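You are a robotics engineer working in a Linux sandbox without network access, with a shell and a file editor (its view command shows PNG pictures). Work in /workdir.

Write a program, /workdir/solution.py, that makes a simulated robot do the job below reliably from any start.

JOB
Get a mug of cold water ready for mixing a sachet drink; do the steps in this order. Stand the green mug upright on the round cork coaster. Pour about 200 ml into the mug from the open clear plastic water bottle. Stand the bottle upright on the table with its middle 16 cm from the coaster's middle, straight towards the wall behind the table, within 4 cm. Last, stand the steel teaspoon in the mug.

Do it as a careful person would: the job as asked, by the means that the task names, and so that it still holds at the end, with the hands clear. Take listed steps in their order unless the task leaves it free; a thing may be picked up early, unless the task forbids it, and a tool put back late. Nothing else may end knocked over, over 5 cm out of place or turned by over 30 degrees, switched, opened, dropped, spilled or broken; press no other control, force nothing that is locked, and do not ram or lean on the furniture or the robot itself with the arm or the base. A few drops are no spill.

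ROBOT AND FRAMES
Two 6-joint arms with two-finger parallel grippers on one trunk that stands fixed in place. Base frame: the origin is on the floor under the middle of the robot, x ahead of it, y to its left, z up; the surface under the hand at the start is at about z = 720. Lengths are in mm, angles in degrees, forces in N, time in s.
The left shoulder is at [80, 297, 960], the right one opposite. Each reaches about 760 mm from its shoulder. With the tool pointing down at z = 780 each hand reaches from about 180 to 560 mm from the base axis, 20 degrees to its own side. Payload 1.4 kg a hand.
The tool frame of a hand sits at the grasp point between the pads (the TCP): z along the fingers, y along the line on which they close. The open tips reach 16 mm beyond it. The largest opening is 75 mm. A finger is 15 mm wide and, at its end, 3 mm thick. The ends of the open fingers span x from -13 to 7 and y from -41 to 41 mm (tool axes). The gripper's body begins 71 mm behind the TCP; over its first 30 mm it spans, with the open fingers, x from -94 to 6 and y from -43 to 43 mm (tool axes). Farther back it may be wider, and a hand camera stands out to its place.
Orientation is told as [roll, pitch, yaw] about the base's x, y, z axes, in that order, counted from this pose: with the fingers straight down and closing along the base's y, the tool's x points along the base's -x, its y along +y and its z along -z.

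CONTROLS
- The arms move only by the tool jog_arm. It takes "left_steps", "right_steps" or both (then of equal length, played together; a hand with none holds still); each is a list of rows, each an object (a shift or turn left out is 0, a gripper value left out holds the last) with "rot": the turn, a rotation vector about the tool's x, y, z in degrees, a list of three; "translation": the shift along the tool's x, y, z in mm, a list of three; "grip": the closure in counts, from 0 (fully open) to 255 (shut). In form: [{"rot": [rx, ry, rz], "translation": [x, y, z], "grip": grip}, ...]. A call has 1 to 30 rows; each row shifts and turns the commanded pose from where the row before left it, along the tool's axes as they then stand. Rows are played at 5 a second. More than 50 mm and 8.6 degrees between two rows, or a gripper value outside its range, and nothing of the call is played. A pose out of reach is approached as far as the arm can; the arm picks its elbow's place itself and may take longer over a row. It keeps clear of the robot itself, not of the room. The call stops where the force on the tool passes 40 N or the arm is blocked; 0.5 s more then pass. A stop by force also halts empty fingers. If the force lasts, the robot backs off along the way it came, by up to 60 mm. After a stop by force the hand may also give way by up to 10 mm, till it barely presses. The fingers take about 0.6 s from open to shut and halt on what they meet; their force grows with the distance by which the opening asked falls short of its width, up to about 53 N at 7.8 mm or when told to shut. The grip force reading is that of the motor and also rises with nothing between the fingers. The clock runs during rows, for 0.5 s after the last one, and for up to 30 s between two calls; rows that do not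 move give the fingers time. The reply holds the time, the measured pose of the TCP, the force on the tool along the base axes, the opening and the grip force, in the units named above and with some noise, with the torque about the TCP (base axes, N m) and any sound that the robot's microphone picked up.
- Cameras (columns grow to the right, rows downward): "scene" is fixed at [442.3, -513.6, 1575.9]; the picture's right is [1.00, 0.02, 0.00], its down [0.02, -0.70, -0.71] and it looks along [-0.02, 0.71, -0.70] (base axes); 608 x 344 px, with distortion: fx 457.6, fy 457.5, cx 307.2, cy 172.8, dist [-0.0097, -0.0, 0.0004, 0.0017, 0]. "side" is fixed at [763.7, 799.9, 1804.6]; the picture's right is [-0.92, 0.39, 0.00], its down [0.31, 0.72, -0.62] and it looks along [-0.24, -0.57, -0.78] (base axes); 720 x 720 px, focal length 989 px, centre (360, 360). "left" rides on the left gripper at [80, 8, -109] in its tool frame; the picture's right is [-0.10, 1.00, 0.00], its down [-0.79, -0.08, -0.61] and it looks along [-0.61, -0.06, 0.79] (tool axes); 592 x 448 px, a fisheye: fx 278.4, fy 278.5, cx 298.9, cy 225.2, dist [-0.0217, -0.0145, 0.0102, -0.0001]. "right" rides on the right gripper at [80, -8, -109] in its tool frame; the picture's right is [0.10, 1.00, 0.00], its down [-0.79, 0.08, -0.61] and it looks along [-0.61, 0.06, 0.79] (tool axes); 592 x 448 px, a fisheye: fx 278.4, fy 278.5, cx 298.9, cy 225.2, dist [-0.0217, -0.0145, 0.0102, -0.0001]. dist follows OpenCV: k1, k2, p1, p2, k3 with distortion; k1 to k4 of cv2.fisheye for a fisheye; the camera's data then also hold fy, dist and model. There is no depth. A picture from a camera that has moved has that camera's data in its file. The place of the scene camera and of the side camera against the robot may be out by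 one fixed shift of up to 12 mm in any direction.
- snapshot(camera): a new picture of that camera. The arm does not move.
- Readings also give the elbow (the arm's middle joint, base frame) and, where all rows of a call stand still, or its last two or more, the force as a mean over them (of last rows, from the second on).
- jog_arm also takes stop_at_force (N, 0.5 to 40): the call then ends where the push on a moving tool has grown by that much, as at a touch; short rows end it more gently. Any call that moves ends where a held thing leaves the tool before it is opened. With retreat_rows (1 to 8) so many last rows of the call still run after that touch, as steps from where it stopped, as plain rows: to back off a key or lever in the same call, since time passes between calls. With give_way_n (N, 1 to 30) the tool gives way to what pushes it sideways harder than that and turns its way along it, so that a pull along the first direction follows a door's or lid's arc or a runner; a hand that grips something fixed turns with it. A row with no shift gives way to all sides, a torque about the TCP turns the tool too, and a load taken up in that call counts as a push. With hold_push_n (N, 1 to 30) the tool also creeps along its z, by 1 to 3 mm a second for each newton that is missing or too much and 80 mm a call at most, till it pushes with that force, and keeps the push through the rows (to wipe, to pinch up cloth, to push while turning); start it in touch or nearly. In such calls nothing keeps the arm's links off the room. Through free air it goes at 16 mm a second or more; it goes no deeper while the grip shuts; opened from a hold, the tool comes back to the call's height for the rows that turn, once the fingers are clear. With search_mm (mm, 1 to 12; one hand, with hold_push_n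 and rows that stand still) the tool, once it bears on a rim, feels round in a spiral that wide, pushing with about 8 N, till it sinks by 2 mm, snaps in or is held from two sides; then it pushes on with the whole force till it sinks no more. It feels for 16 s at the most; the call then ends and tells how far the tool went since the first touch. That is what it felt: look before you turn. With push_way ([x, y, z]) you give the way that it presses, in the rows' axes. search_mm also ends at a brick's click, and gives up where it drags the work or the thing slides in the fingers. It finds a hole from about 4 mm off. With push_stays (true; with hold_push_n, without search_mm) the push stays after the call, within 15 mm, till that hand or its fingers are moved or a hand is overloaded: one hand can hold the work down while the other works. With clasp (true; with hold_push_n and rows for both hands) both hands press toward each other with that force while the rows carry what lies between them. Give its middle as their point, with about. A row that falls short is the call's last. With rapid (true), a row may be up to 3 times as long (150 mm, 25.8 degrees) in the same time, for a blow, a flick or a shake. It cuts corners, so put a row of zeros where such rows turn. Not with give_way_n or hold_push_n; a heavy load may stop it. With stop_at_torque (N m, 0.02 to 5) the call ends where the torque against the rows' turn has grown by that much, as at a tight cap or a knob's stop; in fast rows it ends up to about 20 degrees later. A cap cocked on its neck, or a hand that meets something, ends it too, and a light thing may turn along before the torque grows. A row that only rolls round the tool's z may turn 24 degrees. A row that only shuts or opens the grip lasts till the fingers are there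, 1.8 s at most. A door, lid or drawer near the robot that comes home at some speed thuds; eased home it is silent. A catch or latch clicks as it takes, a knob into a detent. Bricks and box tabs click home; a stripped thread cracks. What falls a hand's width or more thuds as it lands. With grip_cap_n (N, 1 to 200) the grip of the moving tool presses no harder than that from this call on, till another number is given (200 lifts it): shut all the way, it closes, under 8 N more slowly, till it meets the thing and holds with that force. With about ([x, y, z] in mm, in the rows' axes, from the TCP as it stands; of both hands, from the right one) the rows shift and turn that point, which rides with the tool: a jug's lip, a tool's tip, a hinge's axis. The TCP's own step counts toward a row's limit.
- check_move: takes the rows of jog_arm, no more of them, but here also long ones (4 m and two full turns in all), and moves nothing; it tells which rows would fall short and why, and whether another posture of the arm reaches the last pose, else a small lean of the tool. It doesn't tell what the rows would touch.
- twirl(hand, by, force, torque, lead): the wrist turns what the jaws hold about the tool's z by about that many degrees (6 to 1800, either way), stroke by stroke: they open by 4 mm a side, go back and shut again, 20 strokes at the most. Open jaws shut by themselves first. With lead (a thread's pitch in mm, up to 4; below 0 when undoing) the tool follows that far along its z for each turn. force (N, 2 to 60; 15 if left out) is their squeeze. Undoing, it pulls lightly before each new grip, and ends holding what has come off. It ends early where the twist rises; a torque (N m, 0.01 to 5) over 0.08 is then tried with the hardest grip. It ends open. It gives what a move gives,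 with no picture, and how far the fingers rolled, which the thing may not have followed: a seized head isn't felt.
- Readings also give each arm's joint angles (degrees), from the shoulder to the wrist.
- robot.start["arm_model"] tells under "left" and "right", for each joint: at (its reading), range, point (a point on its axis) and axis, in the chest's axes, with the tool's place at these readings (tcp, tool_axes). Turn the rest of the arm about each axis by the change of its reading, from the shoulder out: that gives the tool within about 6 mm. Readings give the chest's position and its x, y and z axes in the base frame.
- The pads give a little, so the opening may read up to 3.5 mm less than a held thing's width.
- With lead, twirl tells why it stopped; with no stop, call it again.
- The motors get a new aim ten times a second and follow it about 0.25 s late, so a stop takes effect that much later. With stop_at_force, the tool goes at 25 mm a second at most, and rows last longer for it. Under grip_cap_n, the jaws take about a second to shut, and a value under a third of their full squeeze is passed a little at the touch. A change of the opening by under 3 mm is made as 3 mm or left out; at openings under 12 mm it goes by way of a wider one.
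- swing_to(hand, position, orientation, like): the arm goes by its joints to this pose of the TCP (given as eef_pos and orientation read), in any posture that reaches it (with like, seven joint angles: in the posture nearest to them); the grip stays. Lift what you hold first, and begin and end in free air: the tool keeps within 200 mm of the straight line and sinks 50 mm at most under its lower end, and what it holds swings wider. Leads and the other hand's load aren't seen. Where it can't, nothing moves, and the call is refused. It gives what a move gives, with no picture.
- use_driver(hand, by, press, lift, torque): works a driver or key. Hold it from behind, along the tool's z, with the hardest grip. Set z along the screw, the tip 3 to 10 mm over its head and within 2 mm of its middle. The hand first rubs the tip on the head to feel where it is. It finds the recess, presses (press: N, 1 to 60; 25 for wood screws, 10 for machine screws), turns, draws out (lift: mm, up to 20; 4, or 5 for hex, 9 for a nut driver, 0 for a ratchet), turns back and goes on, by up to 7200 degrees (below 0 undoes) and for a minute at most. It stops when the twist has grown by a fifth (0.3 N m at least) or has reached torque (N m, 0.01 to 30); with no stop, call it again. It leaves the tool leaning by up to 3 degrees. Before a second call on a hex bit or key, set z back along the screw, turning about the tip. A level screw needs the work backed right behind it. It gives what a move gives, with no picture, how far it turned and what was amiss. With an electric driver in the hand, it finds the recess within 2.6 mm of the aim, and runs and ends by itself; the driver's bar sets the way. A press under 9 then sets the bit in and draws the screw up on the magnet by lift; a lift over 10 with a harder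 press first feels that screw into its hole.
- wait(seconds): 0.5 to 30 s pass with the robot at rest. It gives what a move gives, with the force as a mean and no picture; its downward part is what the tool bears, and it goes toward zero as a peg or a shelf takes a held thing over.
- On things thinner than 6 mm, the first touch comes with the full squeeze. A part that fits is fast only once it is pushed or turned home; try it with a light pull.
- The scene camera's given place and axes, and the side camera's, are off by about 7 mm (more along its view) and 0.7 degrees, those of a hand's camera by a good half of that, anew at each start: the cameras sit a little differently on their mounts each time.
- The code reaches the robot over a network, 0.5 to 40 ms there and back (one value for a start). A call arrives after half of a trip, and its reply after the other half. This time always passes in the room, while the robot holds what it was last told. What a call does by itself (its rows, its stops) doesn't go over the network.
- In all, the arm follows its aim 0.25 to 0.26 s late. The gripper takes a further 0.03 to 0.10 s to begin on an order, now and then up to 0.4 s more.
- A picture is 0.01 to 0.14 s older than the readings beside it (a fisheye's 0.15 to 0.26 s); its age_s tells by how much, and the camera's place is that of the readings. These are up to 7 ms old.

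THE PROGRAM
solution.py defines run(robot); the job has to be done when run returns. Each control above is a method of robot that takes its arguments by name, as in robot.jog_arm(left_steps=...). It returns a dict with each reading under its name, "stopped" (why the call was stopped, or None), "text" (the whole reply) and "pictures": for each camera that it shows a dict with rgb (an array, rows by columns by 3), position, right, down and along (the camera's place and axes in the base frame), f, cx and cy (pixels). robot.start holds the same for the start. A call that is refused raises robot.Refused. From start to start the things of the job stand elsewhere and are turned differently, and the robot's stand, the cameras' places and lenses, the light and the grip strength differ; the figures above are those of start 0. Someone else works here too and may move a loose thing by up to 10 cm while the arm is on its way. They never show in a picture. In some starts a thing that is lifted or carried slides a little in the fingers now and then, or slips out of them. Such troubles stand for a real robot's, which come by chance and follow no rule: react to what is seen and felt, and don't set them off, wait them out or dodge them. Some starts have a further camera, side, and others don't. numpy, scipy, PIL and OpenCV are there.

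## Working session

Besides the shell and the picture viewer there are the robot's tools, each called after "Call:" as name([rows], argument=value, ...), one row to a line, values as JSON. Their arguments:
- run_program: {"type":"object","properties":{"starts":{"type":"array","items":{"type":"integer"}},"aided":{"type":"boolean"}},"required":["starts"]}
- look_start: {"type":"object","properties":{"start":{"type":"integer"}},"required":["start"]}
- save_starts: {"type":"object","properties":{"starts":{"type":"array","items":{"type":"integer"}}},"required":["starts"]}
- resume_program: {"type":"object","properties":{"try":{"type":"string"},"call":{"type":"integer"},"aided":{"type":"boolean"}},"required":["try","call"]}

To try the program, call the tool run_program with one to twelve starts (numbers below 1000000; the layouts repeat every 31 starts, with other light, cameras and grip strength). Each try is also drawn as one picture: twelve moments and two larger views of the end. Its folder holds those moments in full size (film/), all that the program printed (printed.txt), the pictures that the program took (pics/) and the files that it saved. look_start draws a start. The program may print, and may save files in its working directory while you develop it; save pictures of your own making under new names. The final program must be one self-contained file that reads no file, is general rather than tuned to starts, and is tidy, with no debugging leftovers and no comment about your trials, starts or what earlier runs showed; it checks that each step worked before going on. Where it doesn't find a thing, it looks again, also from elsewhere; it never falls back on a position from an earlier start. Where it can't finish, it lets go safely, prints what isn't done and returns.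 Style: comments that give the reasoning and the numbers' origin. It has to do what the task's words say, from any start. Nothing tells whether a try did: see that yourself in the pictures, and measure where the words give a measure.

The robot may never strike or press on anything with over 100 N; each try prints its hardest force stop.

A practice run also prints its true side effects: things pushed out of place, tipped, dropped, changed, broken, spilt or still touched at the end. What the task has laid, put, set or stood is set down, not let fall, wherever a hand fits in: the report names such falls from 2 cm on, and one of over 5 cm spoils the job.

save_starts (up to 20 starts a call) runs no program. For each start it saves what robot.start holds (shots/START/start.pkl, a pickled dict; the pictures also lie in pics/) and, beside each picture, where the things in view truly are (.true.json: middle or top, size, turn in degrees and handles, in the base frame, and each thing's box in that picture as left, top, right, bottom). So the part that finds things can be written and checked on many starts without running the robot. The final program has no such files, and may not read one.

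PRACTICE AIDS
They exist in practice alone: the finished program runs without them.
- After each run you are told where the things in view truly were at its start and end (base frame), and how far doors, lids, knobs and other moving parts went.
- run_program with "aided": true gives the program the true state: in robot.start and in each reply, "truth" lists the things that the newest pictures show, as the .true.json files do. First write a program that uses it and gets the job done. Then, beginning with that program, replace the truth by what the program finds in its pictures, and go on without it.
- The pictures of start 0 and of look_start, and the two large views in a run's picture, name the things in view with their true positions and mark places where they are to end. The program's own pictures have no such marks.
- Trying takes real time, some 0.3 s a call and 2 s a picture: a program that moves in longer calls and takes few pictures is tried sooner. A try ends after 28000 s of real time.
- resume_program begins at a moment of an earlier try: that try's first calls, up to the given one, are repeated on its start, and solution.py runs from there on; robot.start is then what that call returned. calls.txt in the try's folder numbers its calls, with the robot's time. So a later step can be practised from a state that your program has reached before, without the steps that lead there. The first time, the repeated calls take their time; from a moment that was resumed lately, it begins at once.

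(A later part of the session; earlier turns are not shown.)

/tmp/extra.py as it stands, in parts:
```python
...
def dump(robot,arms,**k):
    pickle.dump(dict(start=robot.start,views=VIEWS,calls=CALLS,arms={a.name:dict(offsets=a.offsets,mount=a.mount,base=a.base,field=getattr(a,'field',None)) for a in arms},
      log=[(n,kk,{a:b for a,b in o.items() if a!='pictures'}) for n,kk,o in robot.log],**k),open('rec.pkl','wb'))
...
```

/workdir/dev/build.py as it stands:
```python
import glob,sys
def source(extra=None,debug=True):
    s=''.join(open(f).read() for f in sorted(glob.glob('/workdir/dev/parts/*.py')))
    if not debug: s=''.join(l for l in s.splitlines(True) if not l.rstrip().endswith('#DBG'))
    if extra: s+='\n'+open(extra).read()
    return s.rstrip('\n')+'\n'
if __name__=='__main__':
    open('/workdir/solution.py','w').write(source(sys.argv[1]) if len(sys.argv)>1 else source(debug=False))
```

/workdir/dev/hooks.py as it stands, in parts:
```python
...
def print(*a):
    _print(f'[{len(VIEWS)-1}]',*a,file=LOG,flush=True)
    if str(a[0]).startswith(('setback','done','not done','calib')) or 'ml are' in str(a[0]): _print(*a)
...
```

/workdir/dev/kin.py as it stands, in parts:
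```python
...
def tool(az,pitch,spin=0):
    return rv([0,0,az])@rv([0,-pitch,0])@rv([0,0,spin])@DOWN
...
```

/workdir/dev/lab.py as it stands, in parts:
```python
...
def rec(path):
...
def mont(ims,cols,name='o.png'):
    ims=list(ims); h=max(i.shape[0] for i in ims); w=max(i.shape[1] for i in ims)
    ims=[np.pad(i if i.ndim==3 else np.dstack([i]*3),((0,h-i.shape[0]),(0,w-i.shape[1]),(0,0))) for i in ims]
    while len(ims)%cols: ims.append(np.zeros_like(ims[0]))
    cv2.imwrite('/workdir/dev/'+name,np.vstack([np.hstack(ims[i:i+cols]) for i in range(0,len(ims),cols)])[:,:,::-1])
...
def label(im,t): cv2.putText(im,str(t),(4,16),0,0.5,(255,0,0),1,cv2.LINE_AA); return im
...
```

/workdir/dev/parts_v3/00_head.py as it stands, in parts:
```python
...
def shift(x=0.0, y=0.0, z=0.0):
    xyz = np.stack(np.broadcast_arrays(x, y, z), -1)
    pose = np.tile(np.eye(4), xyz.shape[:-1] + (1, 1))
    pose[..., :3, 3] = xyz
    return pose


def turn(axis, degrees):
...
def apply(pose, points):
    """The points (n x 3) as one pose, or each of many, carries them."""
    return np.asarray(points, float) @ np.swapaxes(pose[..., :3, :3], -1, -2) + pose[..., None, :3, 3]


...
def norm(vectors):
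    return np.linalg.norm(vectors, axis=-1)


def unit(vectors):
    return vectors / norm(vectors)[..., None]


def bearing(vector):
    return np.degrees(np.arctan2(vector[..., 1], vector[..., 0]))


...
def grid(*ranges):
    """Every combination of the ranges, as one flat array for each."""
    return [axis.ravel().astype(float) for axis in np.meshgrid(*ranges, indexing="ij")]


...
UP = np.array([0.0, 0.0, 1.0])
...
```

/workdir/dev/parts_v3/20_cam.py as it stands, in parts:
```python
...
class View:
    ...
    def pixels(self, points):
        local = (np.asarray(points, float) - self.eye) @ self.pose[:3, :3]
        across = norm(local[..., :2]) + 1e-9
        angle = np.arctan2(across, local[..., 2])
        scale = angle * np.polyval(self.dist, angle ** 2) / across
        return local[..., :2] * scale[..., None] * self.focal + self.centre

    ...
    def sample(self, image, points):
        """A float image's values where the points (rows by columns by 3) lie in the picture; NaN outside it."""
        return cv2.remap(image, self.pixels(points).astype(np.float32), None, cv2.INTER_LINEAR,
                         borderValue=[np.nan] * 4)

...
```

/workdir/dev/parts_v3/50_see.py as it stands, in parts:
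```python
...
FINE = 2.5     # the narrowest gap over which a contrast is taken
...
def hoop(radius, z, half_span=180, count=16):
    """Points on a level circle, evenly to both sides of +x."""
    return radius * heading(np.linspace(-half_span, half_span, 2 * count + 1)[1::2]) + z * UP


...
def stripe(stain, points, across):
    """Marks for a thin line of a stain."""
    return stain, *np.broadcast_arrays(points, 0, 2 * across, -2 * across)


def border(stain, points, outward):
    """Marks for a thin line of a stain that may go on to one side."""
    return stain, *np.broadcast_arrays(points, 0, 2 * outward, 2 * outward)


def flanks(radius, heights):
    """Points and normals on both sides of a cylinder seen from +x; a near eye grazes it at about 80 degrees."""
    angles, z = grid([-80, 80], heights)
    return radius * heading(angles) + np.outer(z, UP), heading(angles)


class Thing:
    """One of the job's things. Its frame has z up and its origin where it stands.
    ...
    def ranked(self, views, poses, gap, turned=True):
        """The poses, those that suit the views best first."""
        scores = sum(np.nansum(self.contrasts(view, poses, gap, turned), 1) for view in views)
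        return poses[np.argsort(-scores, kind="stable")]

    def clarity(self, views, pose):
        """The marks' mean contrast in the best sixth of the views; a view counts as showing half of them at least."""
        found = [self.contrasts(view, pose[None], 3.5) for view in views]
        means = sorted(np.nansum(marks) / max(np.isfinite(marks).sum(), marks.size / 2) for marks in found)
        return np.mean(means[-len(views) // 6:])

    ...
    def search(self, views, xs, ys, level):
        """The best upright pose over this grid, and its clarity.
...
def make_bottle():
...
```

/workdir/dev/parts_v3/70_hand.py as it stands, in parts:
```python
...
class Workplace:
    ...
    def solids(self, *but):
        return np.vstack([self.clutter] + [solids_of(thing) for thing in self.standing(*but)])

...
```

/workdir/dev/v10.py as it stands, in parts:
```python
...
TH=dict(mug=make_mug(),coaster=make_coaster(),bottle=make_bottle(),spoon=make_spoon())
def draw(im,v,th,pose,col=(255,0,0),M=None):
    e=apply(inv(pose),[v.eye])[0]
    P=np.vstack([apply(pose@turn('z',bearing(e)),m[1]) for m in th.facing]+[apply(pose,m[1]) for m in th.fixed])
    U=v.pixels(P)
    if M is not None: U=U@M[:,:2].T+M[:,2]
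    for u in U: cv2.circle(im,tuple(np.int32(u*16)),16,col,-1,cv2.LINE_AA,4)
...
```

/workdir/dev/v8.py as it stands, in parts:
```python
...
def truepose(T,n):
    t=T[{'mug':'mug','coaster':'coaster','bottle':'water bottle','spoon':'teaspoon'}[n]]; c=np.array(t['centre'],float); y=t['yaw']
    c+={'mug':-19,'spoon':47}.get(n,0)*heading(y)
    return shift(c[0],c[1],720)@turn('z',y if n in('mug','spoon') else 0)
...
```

View /workdir/dev/o.png

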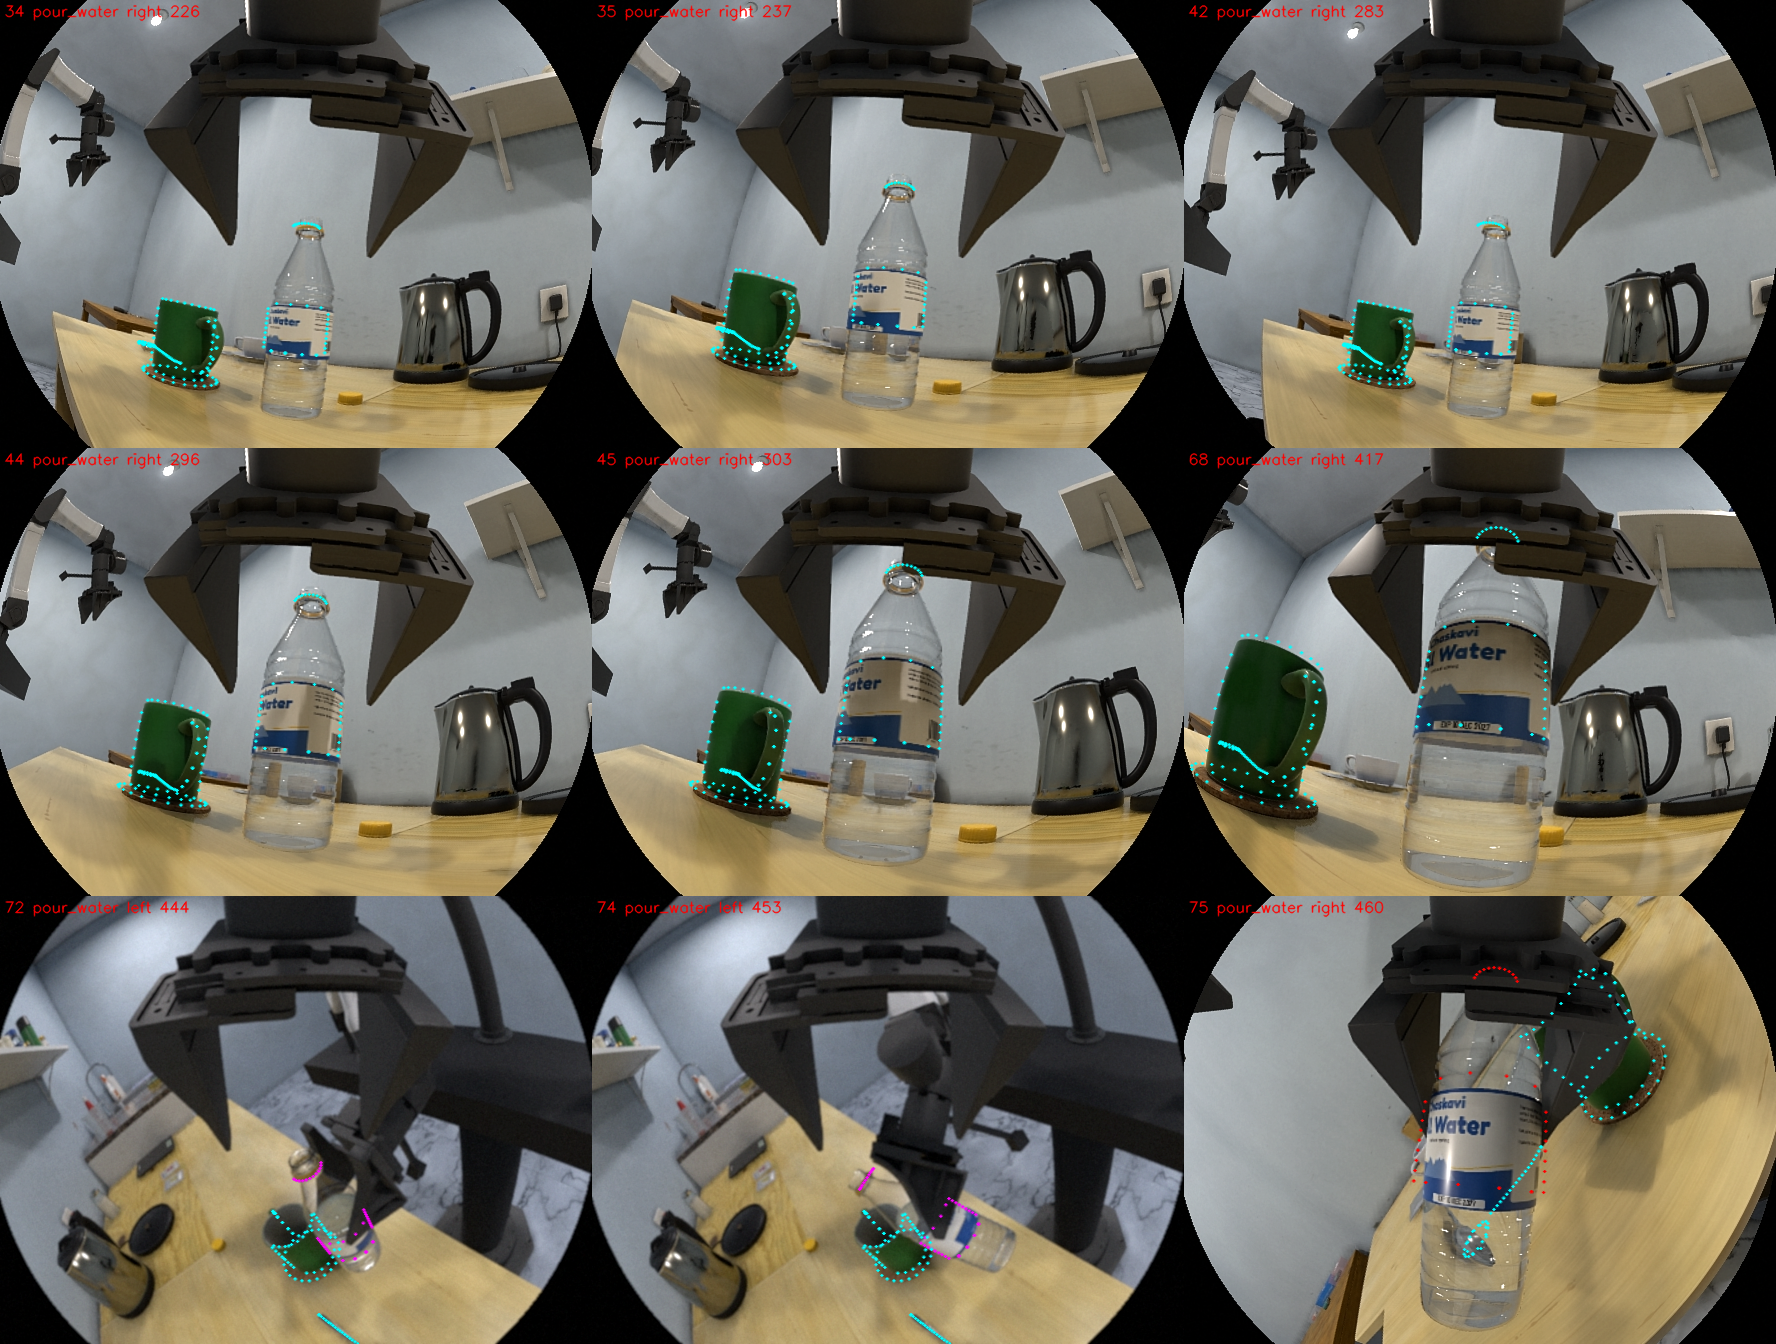

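```bash
cd /workdir/dev && cat v8.py | head -20; cat > b1.py <<'E'
# collect bottle views (standing, with truth) into one cache
import pickle,sys,os
from lab import *
out=[]
for r in sys.argv[1:]:
    D,arms,V=rec(r); last=None
    for i,v in enumerate(V):
        t=v.truth.get('water bottle')
        e=v.extra
        if t is None: continue
        if e.get('other') and e['other'][0]=='bottle': continue
        out.append(dict(run=r,i=i,tag=v.tag,held=e.get('held'),true=t,model=(v.tool@e['in_hand'] if e.get('held')=='bottle' else e.get('things',{}).get('bottle')),dist=norm(v.eye-t['centre'])))
    print(r,len(V),[(o['i'],int(o['dist'])) for o in out if o['run']==r and o['dist']<330 and o['held']!='bottle'])
pickle.dump(out,open('b1.pkl','wb'))
E
python b1.py 011_start3 012_start3 013_start0 013_start3 014_start0 014_start3 016_start0 016_start1 016_start2 016_start5 | cut -c1-420
```

```text
from lab import *
import time
def truepose(T,n):
    t=T[{'mug':'mug','coaster':'coaster','bottle':'water bottle','spoon':'teaspoon'}[n]]; c=np.array(t['centre'],float); y=t['yaw']
    c+={'mug':-19,'spoon':47}.get(n,0)*heading(y)
    return shift(c[0],c[1],720)@turn('z',y if n in('mug','spoon') else 0)
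def d(p,q): return np.r_[(p-q)[:2,3],(bearing(p[:3,0])-bearing(q[:3,0])+180)%360-180]
if __name__=='__main__':
  for r in ['008_start1','008_start4','008_start17','008_start10']:
    D,arms,V=rec(r); T=tr(D['start']['truth'])
    for th in make_mug(),make_coaster(),make_bottle(),make_spoon():
        t=time.time(); p,c=th.search(V[:22],np.arange(230,800,7),np.arange(-500,550,7),720)
        print(r,th.name,d(p,truepose(T,th.name)),round(c,2),round(time.time()-t,1))
        o=[]
        for i,v in enumerate(V):
            if np.isfinite(th.contrasts(v,p[None],4)).mean()>0.6:
                q,c=th.search([v],p[0,3]+np.arange(-120,120,5),p[1,3]+np.arange(-120,120,5),720)
                # false: best elsewhere
                f=th.search([v],p[0,3]+np.arange(-120,120,5),p[1,3]+np.arange(-120,120,5)+(250 if p[1,3]<0 else -250),720)[1]
                o.append(f'{i}:{norm(d(q,p)[:2]):.0f}/{d(q,p)[2]:.0f}/{c*100:.0f}/{f*100:.0f}')
011_start3 28 [(15, 257), (19, 327), (22, 214), (23, 210), (24, 210), (25, 210), (26, 310), (27, 313)]
012_start3 62 [(15, 254), (19, 327), (22, 214), (23, 208), (24, 207), (25, 208), (26, 308), (27, 310), (28, 205), (29, 134), (61, 203)]
013_start0 22 [(4, 296), (8, 320), (15, 251), (19, 267)]
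013_start3 39 [(15, 255), (19, 327), (22, 195), (23, 192), (24, 192), (25, 192), (26, 192), (27, 235), (28, 308), (29, 311), (30, 236), (31, 273), (32, 295), (33, 311), (34, 306), (35, 253), (36, 207), (37, 140), (38, 138)]
014_start0 72 [(4, 295), (8, 320), (15, 250), (19, 266), (22, 215), (23, 214), (24, 217), (25, 217), (26, 219), (27, 231), (28, 248), (29, 256), (30, 231), (31, 255), (32, 275), (33, 286), (34, 312), (35, 258), (36, 210), (37, 140), (71, 236)]
014_start3 77 [(15, 257), (19, 328), (22, 197), (23, 197), (24, 193), (25, 193), (26, 193), (27, 233), (28, 314), (29, 317), (30, 234), (31, 277), (32, 296), (33, 311), (34, 308), (35, 254), (36, 206), (37, 139), (58, 213), (59, 252), (60, 281), (61, 312), (62, 300), (63, 294), (64, 248), (70, 307), (71, 303), (72, 307), (73, 220), (74, 307), (75, 248), (76, 307)]
016_start0 311 [(4, 296), (8, 319), (15, 249), (19, 267), (22, 216), (23, 210), (24, 210), (25, 212), (26, 230), (27, 243), (34, 285), (35, 238), (36, 210), (37, 173), (38, 139), (72, 294), (76, 321), (82, 251), (86, 273), (89, 184), (90, 157), (91, 140), (182, 313), (183, 298), (185, 297), (187, 297)]
016_start1 90 [(4, 326), (7, 315), (8, 309), (15, 233), (18, 312), (19, 242), (23, 325), (24, 323), (25, 325), (26, 276), (27, 260), (29, 312), (32, 315), (34, 296), (35, 252), (36, 221), (37, 185), (38, 152), (78, 289), (80, 224), (82, 242)]
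016_start2 106 [(4, 311), (15, 263), (19, 320), (22, 147), (23, 152), (24, 151), (25, 147), (26, 223), (27, 244), (40, 119), (41, 107), (42, 113), (43, 118), (45, 133), (52, 284), (53, 246), (54, 211), (55, 178), (56, 139), (91, 262), (92, 250), (94, 260), (96, 262), (98, 307)]
016_start5 87 [(15, 300), (16, 304), (22, 97), (23, 93), (24, 78), (25, 76), (27, 210), (34, 292), (35, 247), (42, 292), (43, 247), (44, 216), (45, 182), (59, 307), (60, 305), (66, 192), (67, 162), (68, 147)]
```

```bash
cd /workdir/dev && cat > b2.py <<'E'
from lab import *
from v8 import truepose
NEAR={'014_start0':[34,35,36,37],'014_start3':[34,35,36,37],'016_start0':[34,35,36,37,38,89,91],'016_start1':[34,35,36,37,38],'016_start2':[52,53,54,55,56],'016_start5':[34,35,42,43,44,45,66,67,68],'012_start3':[28,29]}
def cache():
    out=[]
    for r,idx in NEAR.items():
        D,arms,V=rec(r)
        for i in idx: out.append((r,i,V[i]))
    return out
if __name__=='__main__':
    ims=[];th=make_bottle()
    for r,i,v in cache():
        T=v.truth; p=truepose(T,'bottle'); f=p@turn('z',bearing(v.eye-p[:3,3]))
        a,z=np.meshgrid(np.arange(-44,44,.5),np.arange(225,-10,-.5))
        P=apply(f,np.stack([0*a+15,a,z],-1).reshape(-1,3)).reshape(*a.shape,3)
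        im=np.nan_to_num(v.sample(v.rgb.astype(np.float32),P)); im=np.uint8((im*(200/np.percentile(v.rgb,97))).clip(0,255))
        ims.append(label(im,f'{r[2]}s{r[9:]} {i} {norm(v.eye-p[:3,3]-th.middle):.0f}'))
    mont(ims,12)
E
python b2.py
```

```text
(no output)
```

View /workdir/dev/o.png

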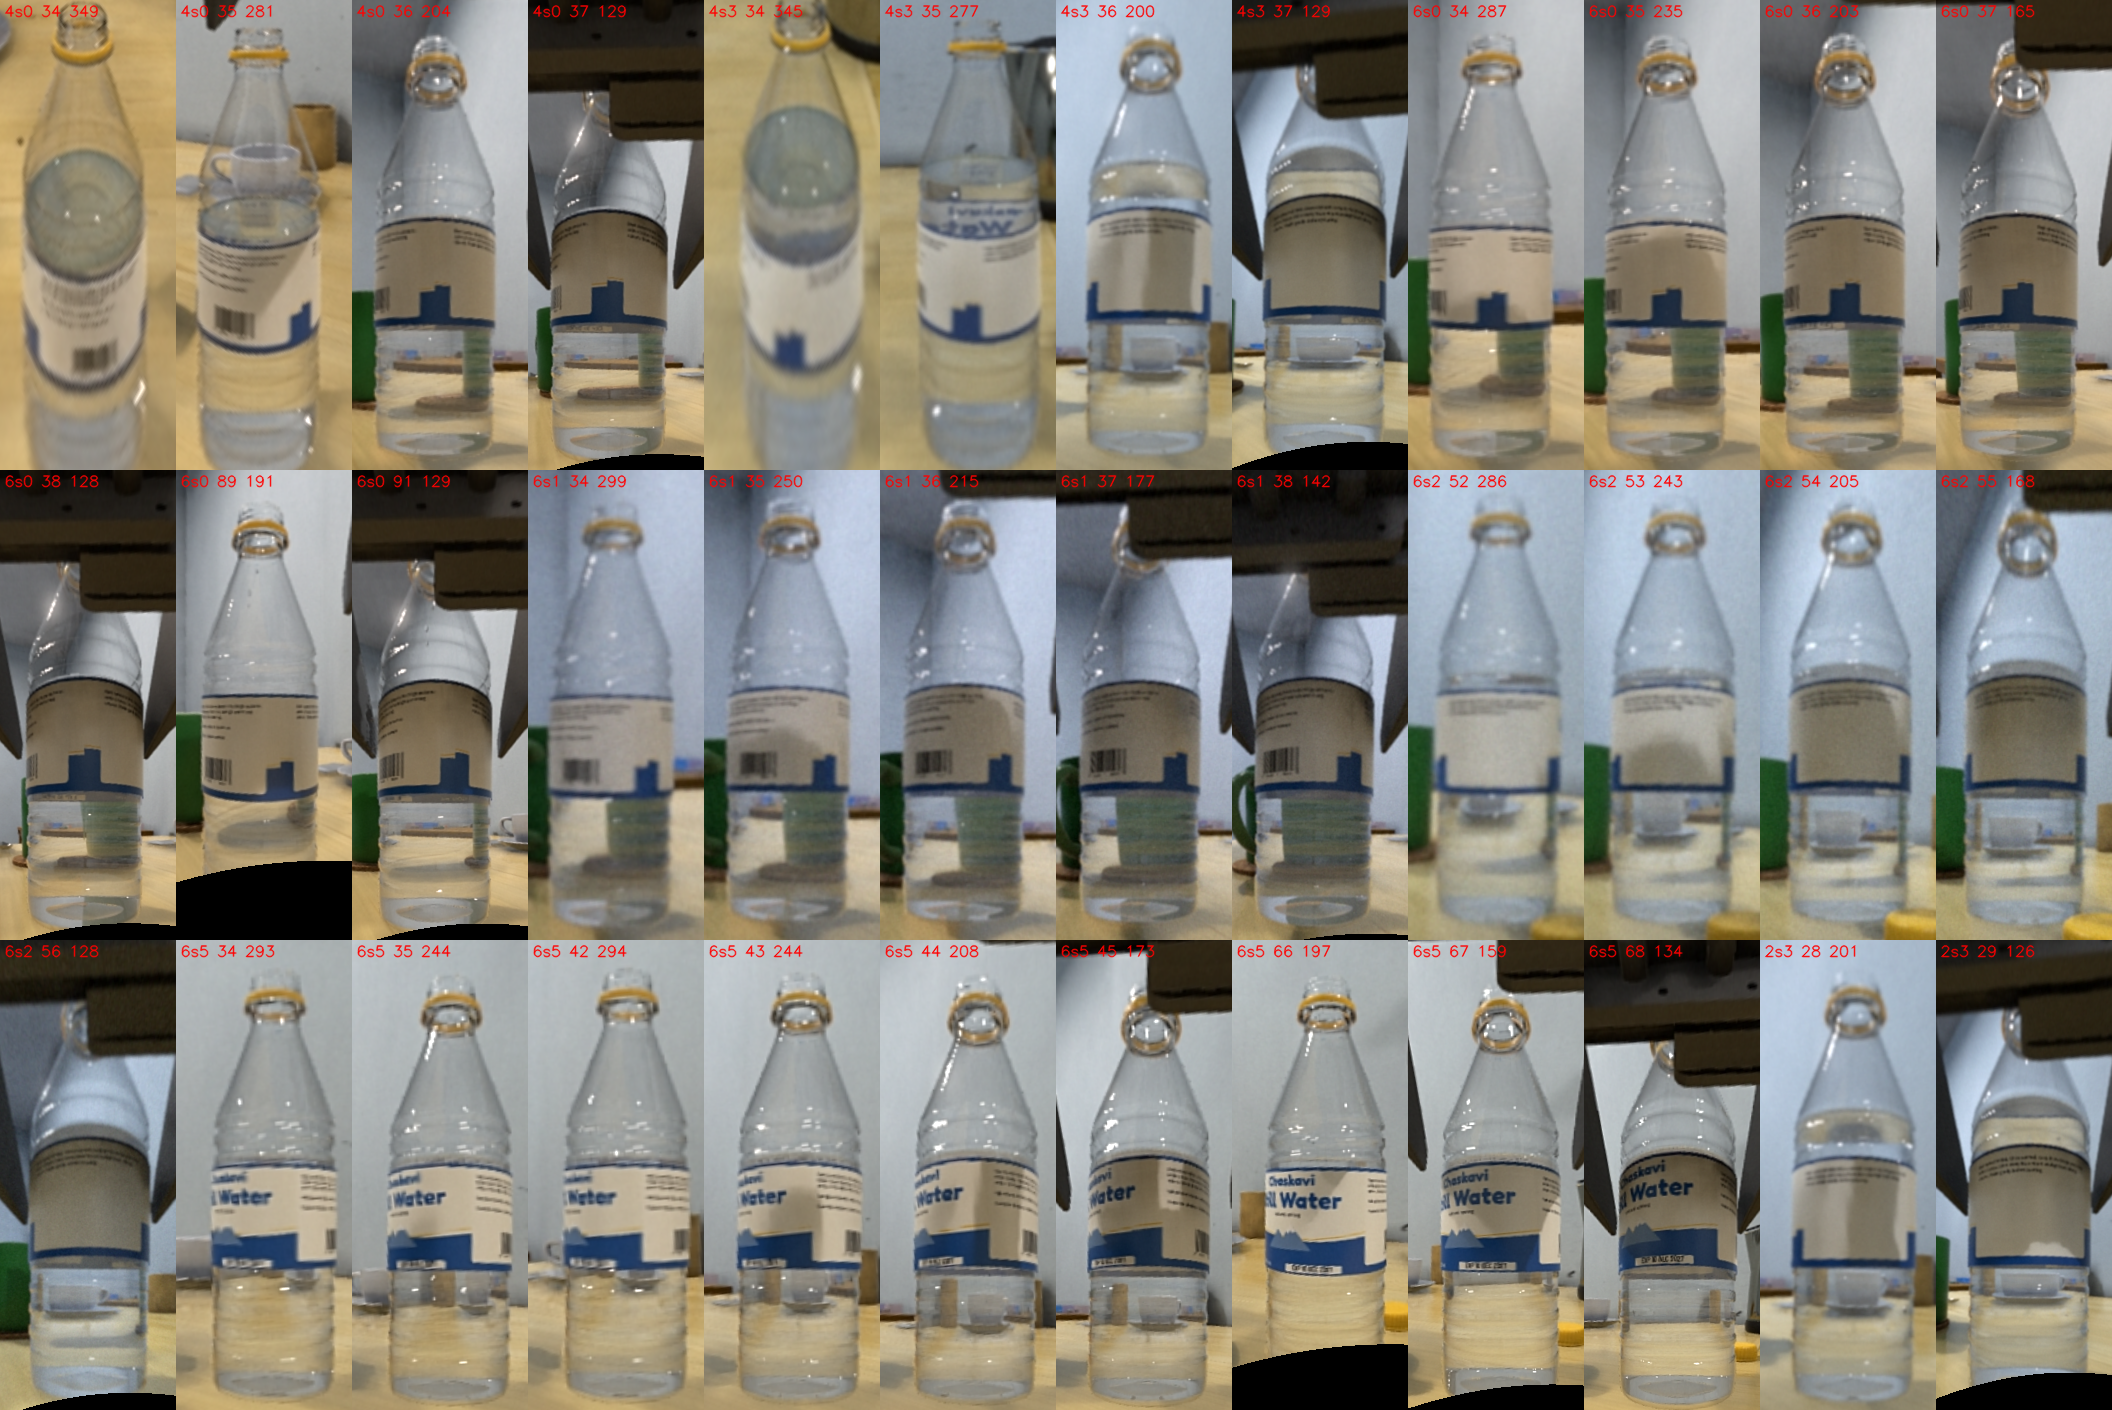

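```bash
cd /workdir/dev && cat > b3.py <<'E'
from b2 import *
import pickle,os,sys,time
C=cache()
ref={}
for r in NEAR:
    D,arms,V=rec(r); th=make_bottle(); p=truepose(V[NEAR[r][0]].truth,'bottle')
    q,c=th.search(V[:22],p[0,3]+np.arange(-15,16,5),p[1,3]+np.arange(-15,16,5),720); ref[r]=(q-p)[:3,3]
    del D,V
ring=stripe("yellow", hoop(15, 201, 80, 12), UP)
ringb=border("yellow", hoop(15, 201, 80, 12), UP)
ringw=stripe("yellow", hoop(15, 201, 80, 12), 2*UP)
tops=stripe("ink", hoop(32, 112.5, 65, 12), 0.7 * UP); topb=border("ink", hoop(32, 112.5, 65, 12), 0.7 * UP)
b1=border("ink", hoop(32, 66.5, 65, 4), -UP); b2=border("blue", hoop(32, 66.5, 65, 8), -UP); b3=border("blue", hoop(32, 66.5, 65, 8), -.7*UP);b4=border("ink", hoop(32, 66.5, 65, 8), -.7*UP)
fs=stripe("outline", *flanks(32, np.arange(20, 112, 10))); fb=border("outline", *flanks(32, np.arange(20, 112, 10)))
fl=border("outline", *flanks(32, np.arange(68, 112, 5))); fls=stripe("outline", *flanks(32, np.arange(68, 112, 5))); flow=stripe("outline", *flanks(31.5, np.arange(12, 62, 8)))
p,n=flanks(1,np.arange(140,186,7.5)); p[:,:2]*=np.interp(p[:,2],[137,190],[31,12])[:,None]; cone=stripe("outline",p,n)
G=dict(ring=ring,ringb=ringb,ringw=ringw,tops=tops,topb=topb,b1=b1,b2=b2,b3=b3,b4=b4,fs=fs,fb=fb,fl=fl,fls=fls,flow=flow,cone=cone)
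def bench(names,verbose=False):
    th=make_bottle(); th.facing=th.close=[G[n] for n in names.split()]; E=[];Cl=[];F=[]
    for r,i,v in C:
        p=truepose(v.truth,'bottle'); p[:3,3]+=ref[r]; d=norm(v.eye-p[:3,3]-th.middle)
        if d>320: continue
        st=np.arange(-40,41,5)
        q,c=th.search([v],p[0,3]+2+st,p[1,3]-1+st,720); e=(q-p)[:3,3]; u=unit((p[:3,3]-v.eye)*[1,1,0]); E.append([e@u,np.cross(u,e)[2],e[2]]); Cl.append(c)
        side=np.cross(u,UP); F.append(max(th.search([v],p[0,3]+o[0]+st,p[1,3]+o[1]+st,720)[1] for o in(85*side,-85*side)))
        if verbose: print(r,i,round(d),np.round(E[-1],1),round(c,2),round(F[-1],2))
    E=np.array(E); print(names,'| rms',np.sqrt((E**2).mean(0)).round(1),'max',abs(E).max(0).round(1),'clar min/10%/med',np.percentile(Cl,[0,10,50]).round(2),'false med/max',np.percentile(F,[50,100]).round(2),flush=True)
if __name__=='__main__':
    for n in ['ring tops b1 b2 fs','ringb topb b1 b2 fs','ringb topb b1 b2 fb','ringb topb b1 b2 fl flow','ringb topb b1 b2 fls flow cone','ringb topb b3 fl','ringw topb b3 b4 fl flow cone','ringb topb b3 b4 fl flow cone','ringb tops b3 b4 fl flow cone']: bench(n)
E
time python b3.py
```

```text
ring tops b1 b2 fs | rms [4.3 2.  1.7] max [11.5  4.3  4. ] clar min/10%/med [0.27 0.31 0.44] false med/max [0.11 0.24]
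ringb topb b1 b2 fs | rms [5.4 1.9 1.6] max [20.2  4.3  3.5] clar min/10%/med [0.21 0.35 0.53] false med/max [0.15 0.51]
ringb topb b1 b2 fb | rms [6.  2.  1.9] max [19.   4.3  5. ] clar min/10%/med [0.36 0.42 0.61] false med/max [0.21 0.61]
ringb topb b1 b2 fl flow | rms [5.1 2.1 1.8] max [18.4  5.7  4. ] clar min/10%/med [0.28 0.35 0.54] false med/max [0.17 0.49]
ringb topb b1 b2 fls flow cone | rms [3.8 2.2 1.8] max [7.3 5.3 4. ] clar min/10%/med [0.2  0.25 0.43] false med/max [0.11 0.25]
ringb topb b3 fl | rms [4.9 2.1 1.9] max [14.8  6.   4. ] clar min/10%/med [0.25 0.38 0.63] false med/max [0.22 0.76]
ringw topb b3 b4 fl flow cone | rms [4.2 2.1 2.2] max [14.1  4.6  6.5] clar min/10%/med [0.14 0.31 0.51] false med/max [0.15 0.36]
ringb topb b3 b4 fl flow cone | rms [4.1 2.1 2.2] max [14.1  5.   6.5] clar min/10%/med [0.15 0.3  0.51] false med/max [0.16 0.36]
ringb tops b3 b4 fl flow cone | rms [3.4 2.1 2.2] max [8.8 5.  4.5] clar min/10%/med [0.15 0.31 0.48] false med/max [0.14 0.33]
real	0m44.335s
user	0m42.654s
sys	0m1.848s
```

```bash
cd /workdir/dev && cat > b4.py <<'E'
from b3 import *
def search(self, views, xs, ys, level):
        poses = shift(*grid(xs, ys, [level]))
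        nearest = min(norm(poses[:, :3, 3].mean(0) + self.middle - view.eye) for view in views)
        rises = [0, -1, 1] if nearest < RISE and self.solids[0, 2] > 50 and len(views) == 1 else [0]
        def nudges(step):
            x, y, z, yaw = step * np.array(grid([0, -1, 1], [0, -1, 1], rises, [0, -1, 1] if self.fixed else [0]))
            return shift(x, y, z) @ turn("z", yaw)
        poses = self.ranked(views, (poses[:, None] @ shift(z=5.0 * np.array(rises))).reshape(-1, 4, 4), 6.0, False)
        poses = self.ranked(views, (poses[:N0,None]@nudges(2.5)).reshape(-1,4,4), 3.5)
        pose = self.polish(views, poses[0], nudges)
        return pose, self.clarity(views, pose)
def polish(self, views, pose, nudges):
        for step in STEPS:
            for _ in range(8):
                last, pose = pose, self.ranked(views, pose @ nudges(step), FINE + 0.75 * (step - 0.5))[0]
                if np.array_equal(last, pose):
                    break
        return pose
S.Thing.search=search; S.Thing.polish=polish
for N0,RISE,STEPS in((40,330,(2,1,.5)),(40,250,(2,1,.5))):
  print(N0,RISE,STEPS)
  for n in ['ring tops b1 b2 fs','ringb tops b1 b2 fs cone','ringb topb b1 b2 fls flow cone','ringb tops b3 b4 fl flow cone','ringb tops b1 b2 fl flow cone','ringb tops topb b1 b2 fl flow cone']: bench(n)
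bench('ringb tops b1 b2 fl flow cone',True)
E
time python b4.py
```

```text
40 330 (2, 1, 0.5)
ring tops b1 b2 fs | rms [3.5 1.9 1.9] max [8.  4.3 4. ] clar min/10%/med [0.31 0.37 0.44] false med/max [0.14 0.23]
ringb tops b1 b2 fs cone | rms [2.9 2.  2. ] max [6.8 4.6 4.5] clar min/10%/med [0.27 0.35 0.41] false med/max [0.12 0.22]
ringb topb b1 b2 fls flow cone | rms [2.7 2.1 2.1] max [6.8 5.  4.5] clar min/10%/med [0.22 0.32 0.44] false med/max [0.12 0.27]
ringb tops b3 b4 fl flow cone | rms [2.2 2.  2.4] max [6.4 4.6 6.5] clar min/10%/med [0.3  0.37 0.48] false med/max [0.15 0.33]
ringb tops b1 b2 fl flow cone | rms [2.8 2.  2.1] max [6.8 5.  4.5] clar min/10%/med [0.27 0.35 0.46] false med/max [0.14 0.35]
ringb tops topb b1 b2 fl flow cone | rms [2.9 2.1 2. ] max [6.8 5.  4.5] clar min/10%/med [0.29 0.42 0.53] false med/max [0.15 0.43]
40 250 (2, 1, 0.5)
ring tops b1 b2 fs | rms [4.4 2.  1.7] max [11.5  4.3  4. ] clar min/10%/med [0.27 0.32 0.44] false med/max [0.13 0.23]
ringb tops b1 b2 fs cone | rms [4.1 2.1 1.8] max [11.7  4.6  4.5] clar min/10%/med [0.23 0.3  0.41] false med/max [0.12 0.22]
ringb topb b1 b2 fls flow cone | rms [3.5 2.2 2. ] max [7.3 5.3 4.5] clar min/10%/med [0.2  0.25 0.44] false med/max [0.11 0.27]
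ringb tops b3 b4 fl flow cone | rms [3.2 2.1 2.3] max [8.8 5.  6.5] clar min/10%/med [0.15 0.31 0.48] false med/max [0.14 0.33]
ringb tops b1 b2 fl flow cone | rms [3.6 2.2 1.9] max [7.3 5.  4.5] clar min/10%/med [0.24 0.28 0.46] false med/max [0.14 0.35]
ringb tops topb b1 b2 fl flow cone | rms [3.9 2.1 1.8] max [8.8 4.6 4.5] clar min/10%/med [0.24 0.31 0.52] false med/max [0.14 0.43]
014_start0 35 278 [-3.7 -1.4  0. ] 0.3 0.2
014_start0 36 204 [ 0.7 -1.9 -2.5] 0.5 0.11
014_start0 37 129 [ 1.3 -0.6 -2.5] 0.42 0.16
014_start3 35 277 [ 1.5 -5.   0. ] 0.26 0.04
014_start3 36 200 [-6.4 -0.5  0. ] 0.45 0.15
014_start3 37 129 [-4.3 -0.4  1. ] 0.54 0.29
016_start0 34 287 [ 7.2 -2.   0. ] 0.24 0.1
016_start0 35 235 [ 1.7 -1.5 -2.5] 0.52 0.1
016_start0 36 203 [ 1.5 -2.6 -1.5] 0.51 0.07
016_start0 37 165 [ 1.6 -1.5 -2. ] 0.44 0.13
016_start0 38 128 [ 1.3 -2.2 -1.5] 0.48 0.19
016_start0 89 190 [ 4.1 -2.3 -1. ] 0.52 0.13
016_start0 91 128 [ 2.9 -1.3 -2. ] 0.46 0.12
016_start1 34 297 [6.3 0.3 0. ] 0.24 0.1
016_start1 35 249 [ 0.4 -0.9  0. ] 0.43 0.07
016_start1 36 213 [ 0.2 -0.5 -1. ] 0.45 0.09
016_start1 37 176 [ 0.8 -0.8 -0.5] 0.46 0.13
016_start1 38 141 [ 1.3  1.  -1. ] 0.54 0.15
016_start2 52 282 [-1.6  0.8  0. ] 0.27 0.12
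016_start2 53 239 [-1.1 -0.1  0. ] 0.39 0.08
016_start2 54 201 [ 0.5 -0.9  0. ] 0.46 0.13
016_start2 55 165 [ 0.2 -0.4 -0.5] 0.45 0.16
016_start2 56 124 [-0.4 -0.2 -1. ] 0.5 0.12
016_start5 34 291 [ 7.3 -4.5  0. ] 0.46 0.19
016_start5 35 242 [-0.  -3.9 -4. ] 0.5 0.19
016_start5 42 292 [ 6.3 -5.   0. ] 0.39 0.15
016_start5 43 242 [ 5.2 -3.4 -1.5] 0.5 0.25
016_start5 44 206 [-0.5 -3.2 -4. ] 0.48 0.3
016_start5 45 170 [ 0.3 -1.8 -4.5] 0.53 0.35
016_start5 66 195 [ 6.8 -1.9 -2. ] 0.51 0.19
016_start5 67 157 [ 3.4 -1.  -4. ] 0.51 0.29
016_start5 68 132 [ 5.6 -0.9 -2. ] 0.34 0.19
012_start3 28 200 [-3.3 -1.6 -2.5] 0.44 0.14
012_start3 29 125 [-3.3 -1.5 -2.5] 0.55 0.28
ringb tops b1 b2 fl flow cone | rms [3.6 2.2 1.9] max [7.3 5.  4.5] clar min/10%/med [0.24 0.28 0.46] false med/max [0.14 0.35]
real	1m36.065s
user	1m34.143s
sys	0m2.068s
```

```bash
cd /workdir/dev && cat > crop.py <<'E'
# crop.py RUN thing idx : zoomed crops around a thing (model marks on second copy)
from lab import *
from v10 import TH,draw
from v8 import truepose
def crop(v,n,i,half=70,size=300,marks=True,p=None):
    p=v.extra['things'][n] if p is None else p; c=v.pixels(p[:3,3]+TH[n].middle); s=size/(2*half)
    M=np.array([[-s,0,size/2+s*c[0]],[0,-s,size/2+s*c[1]]]); im=cv2.warpAffine(v.rgb,M,(size,size),flags=cv2.INTER_CUBIC); im=np.uint8((im*(200/np.percentile(v.rgb,97))).clip(0,255))
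    if marks: draw(im,v,TH[n],p,(255,0,0),M)
    return label(im,f'{i} {v.arm.name[0]} {norm(v.eye-p[:3,3]):.0f} {TH[n].clarity([v],p):.2f}')
if __name__=='__main__':
    D,arms,V=rec(sys.argv[1]); n=sys.argv[2]
    mont([crop(V[i],n,i,marks=len(sys.argv)<5) for i in eval(sys.argv[3])],6)
E
python crop.py 016_start0 bottle "list(range(191,209))"
```

```text
(no output)
```

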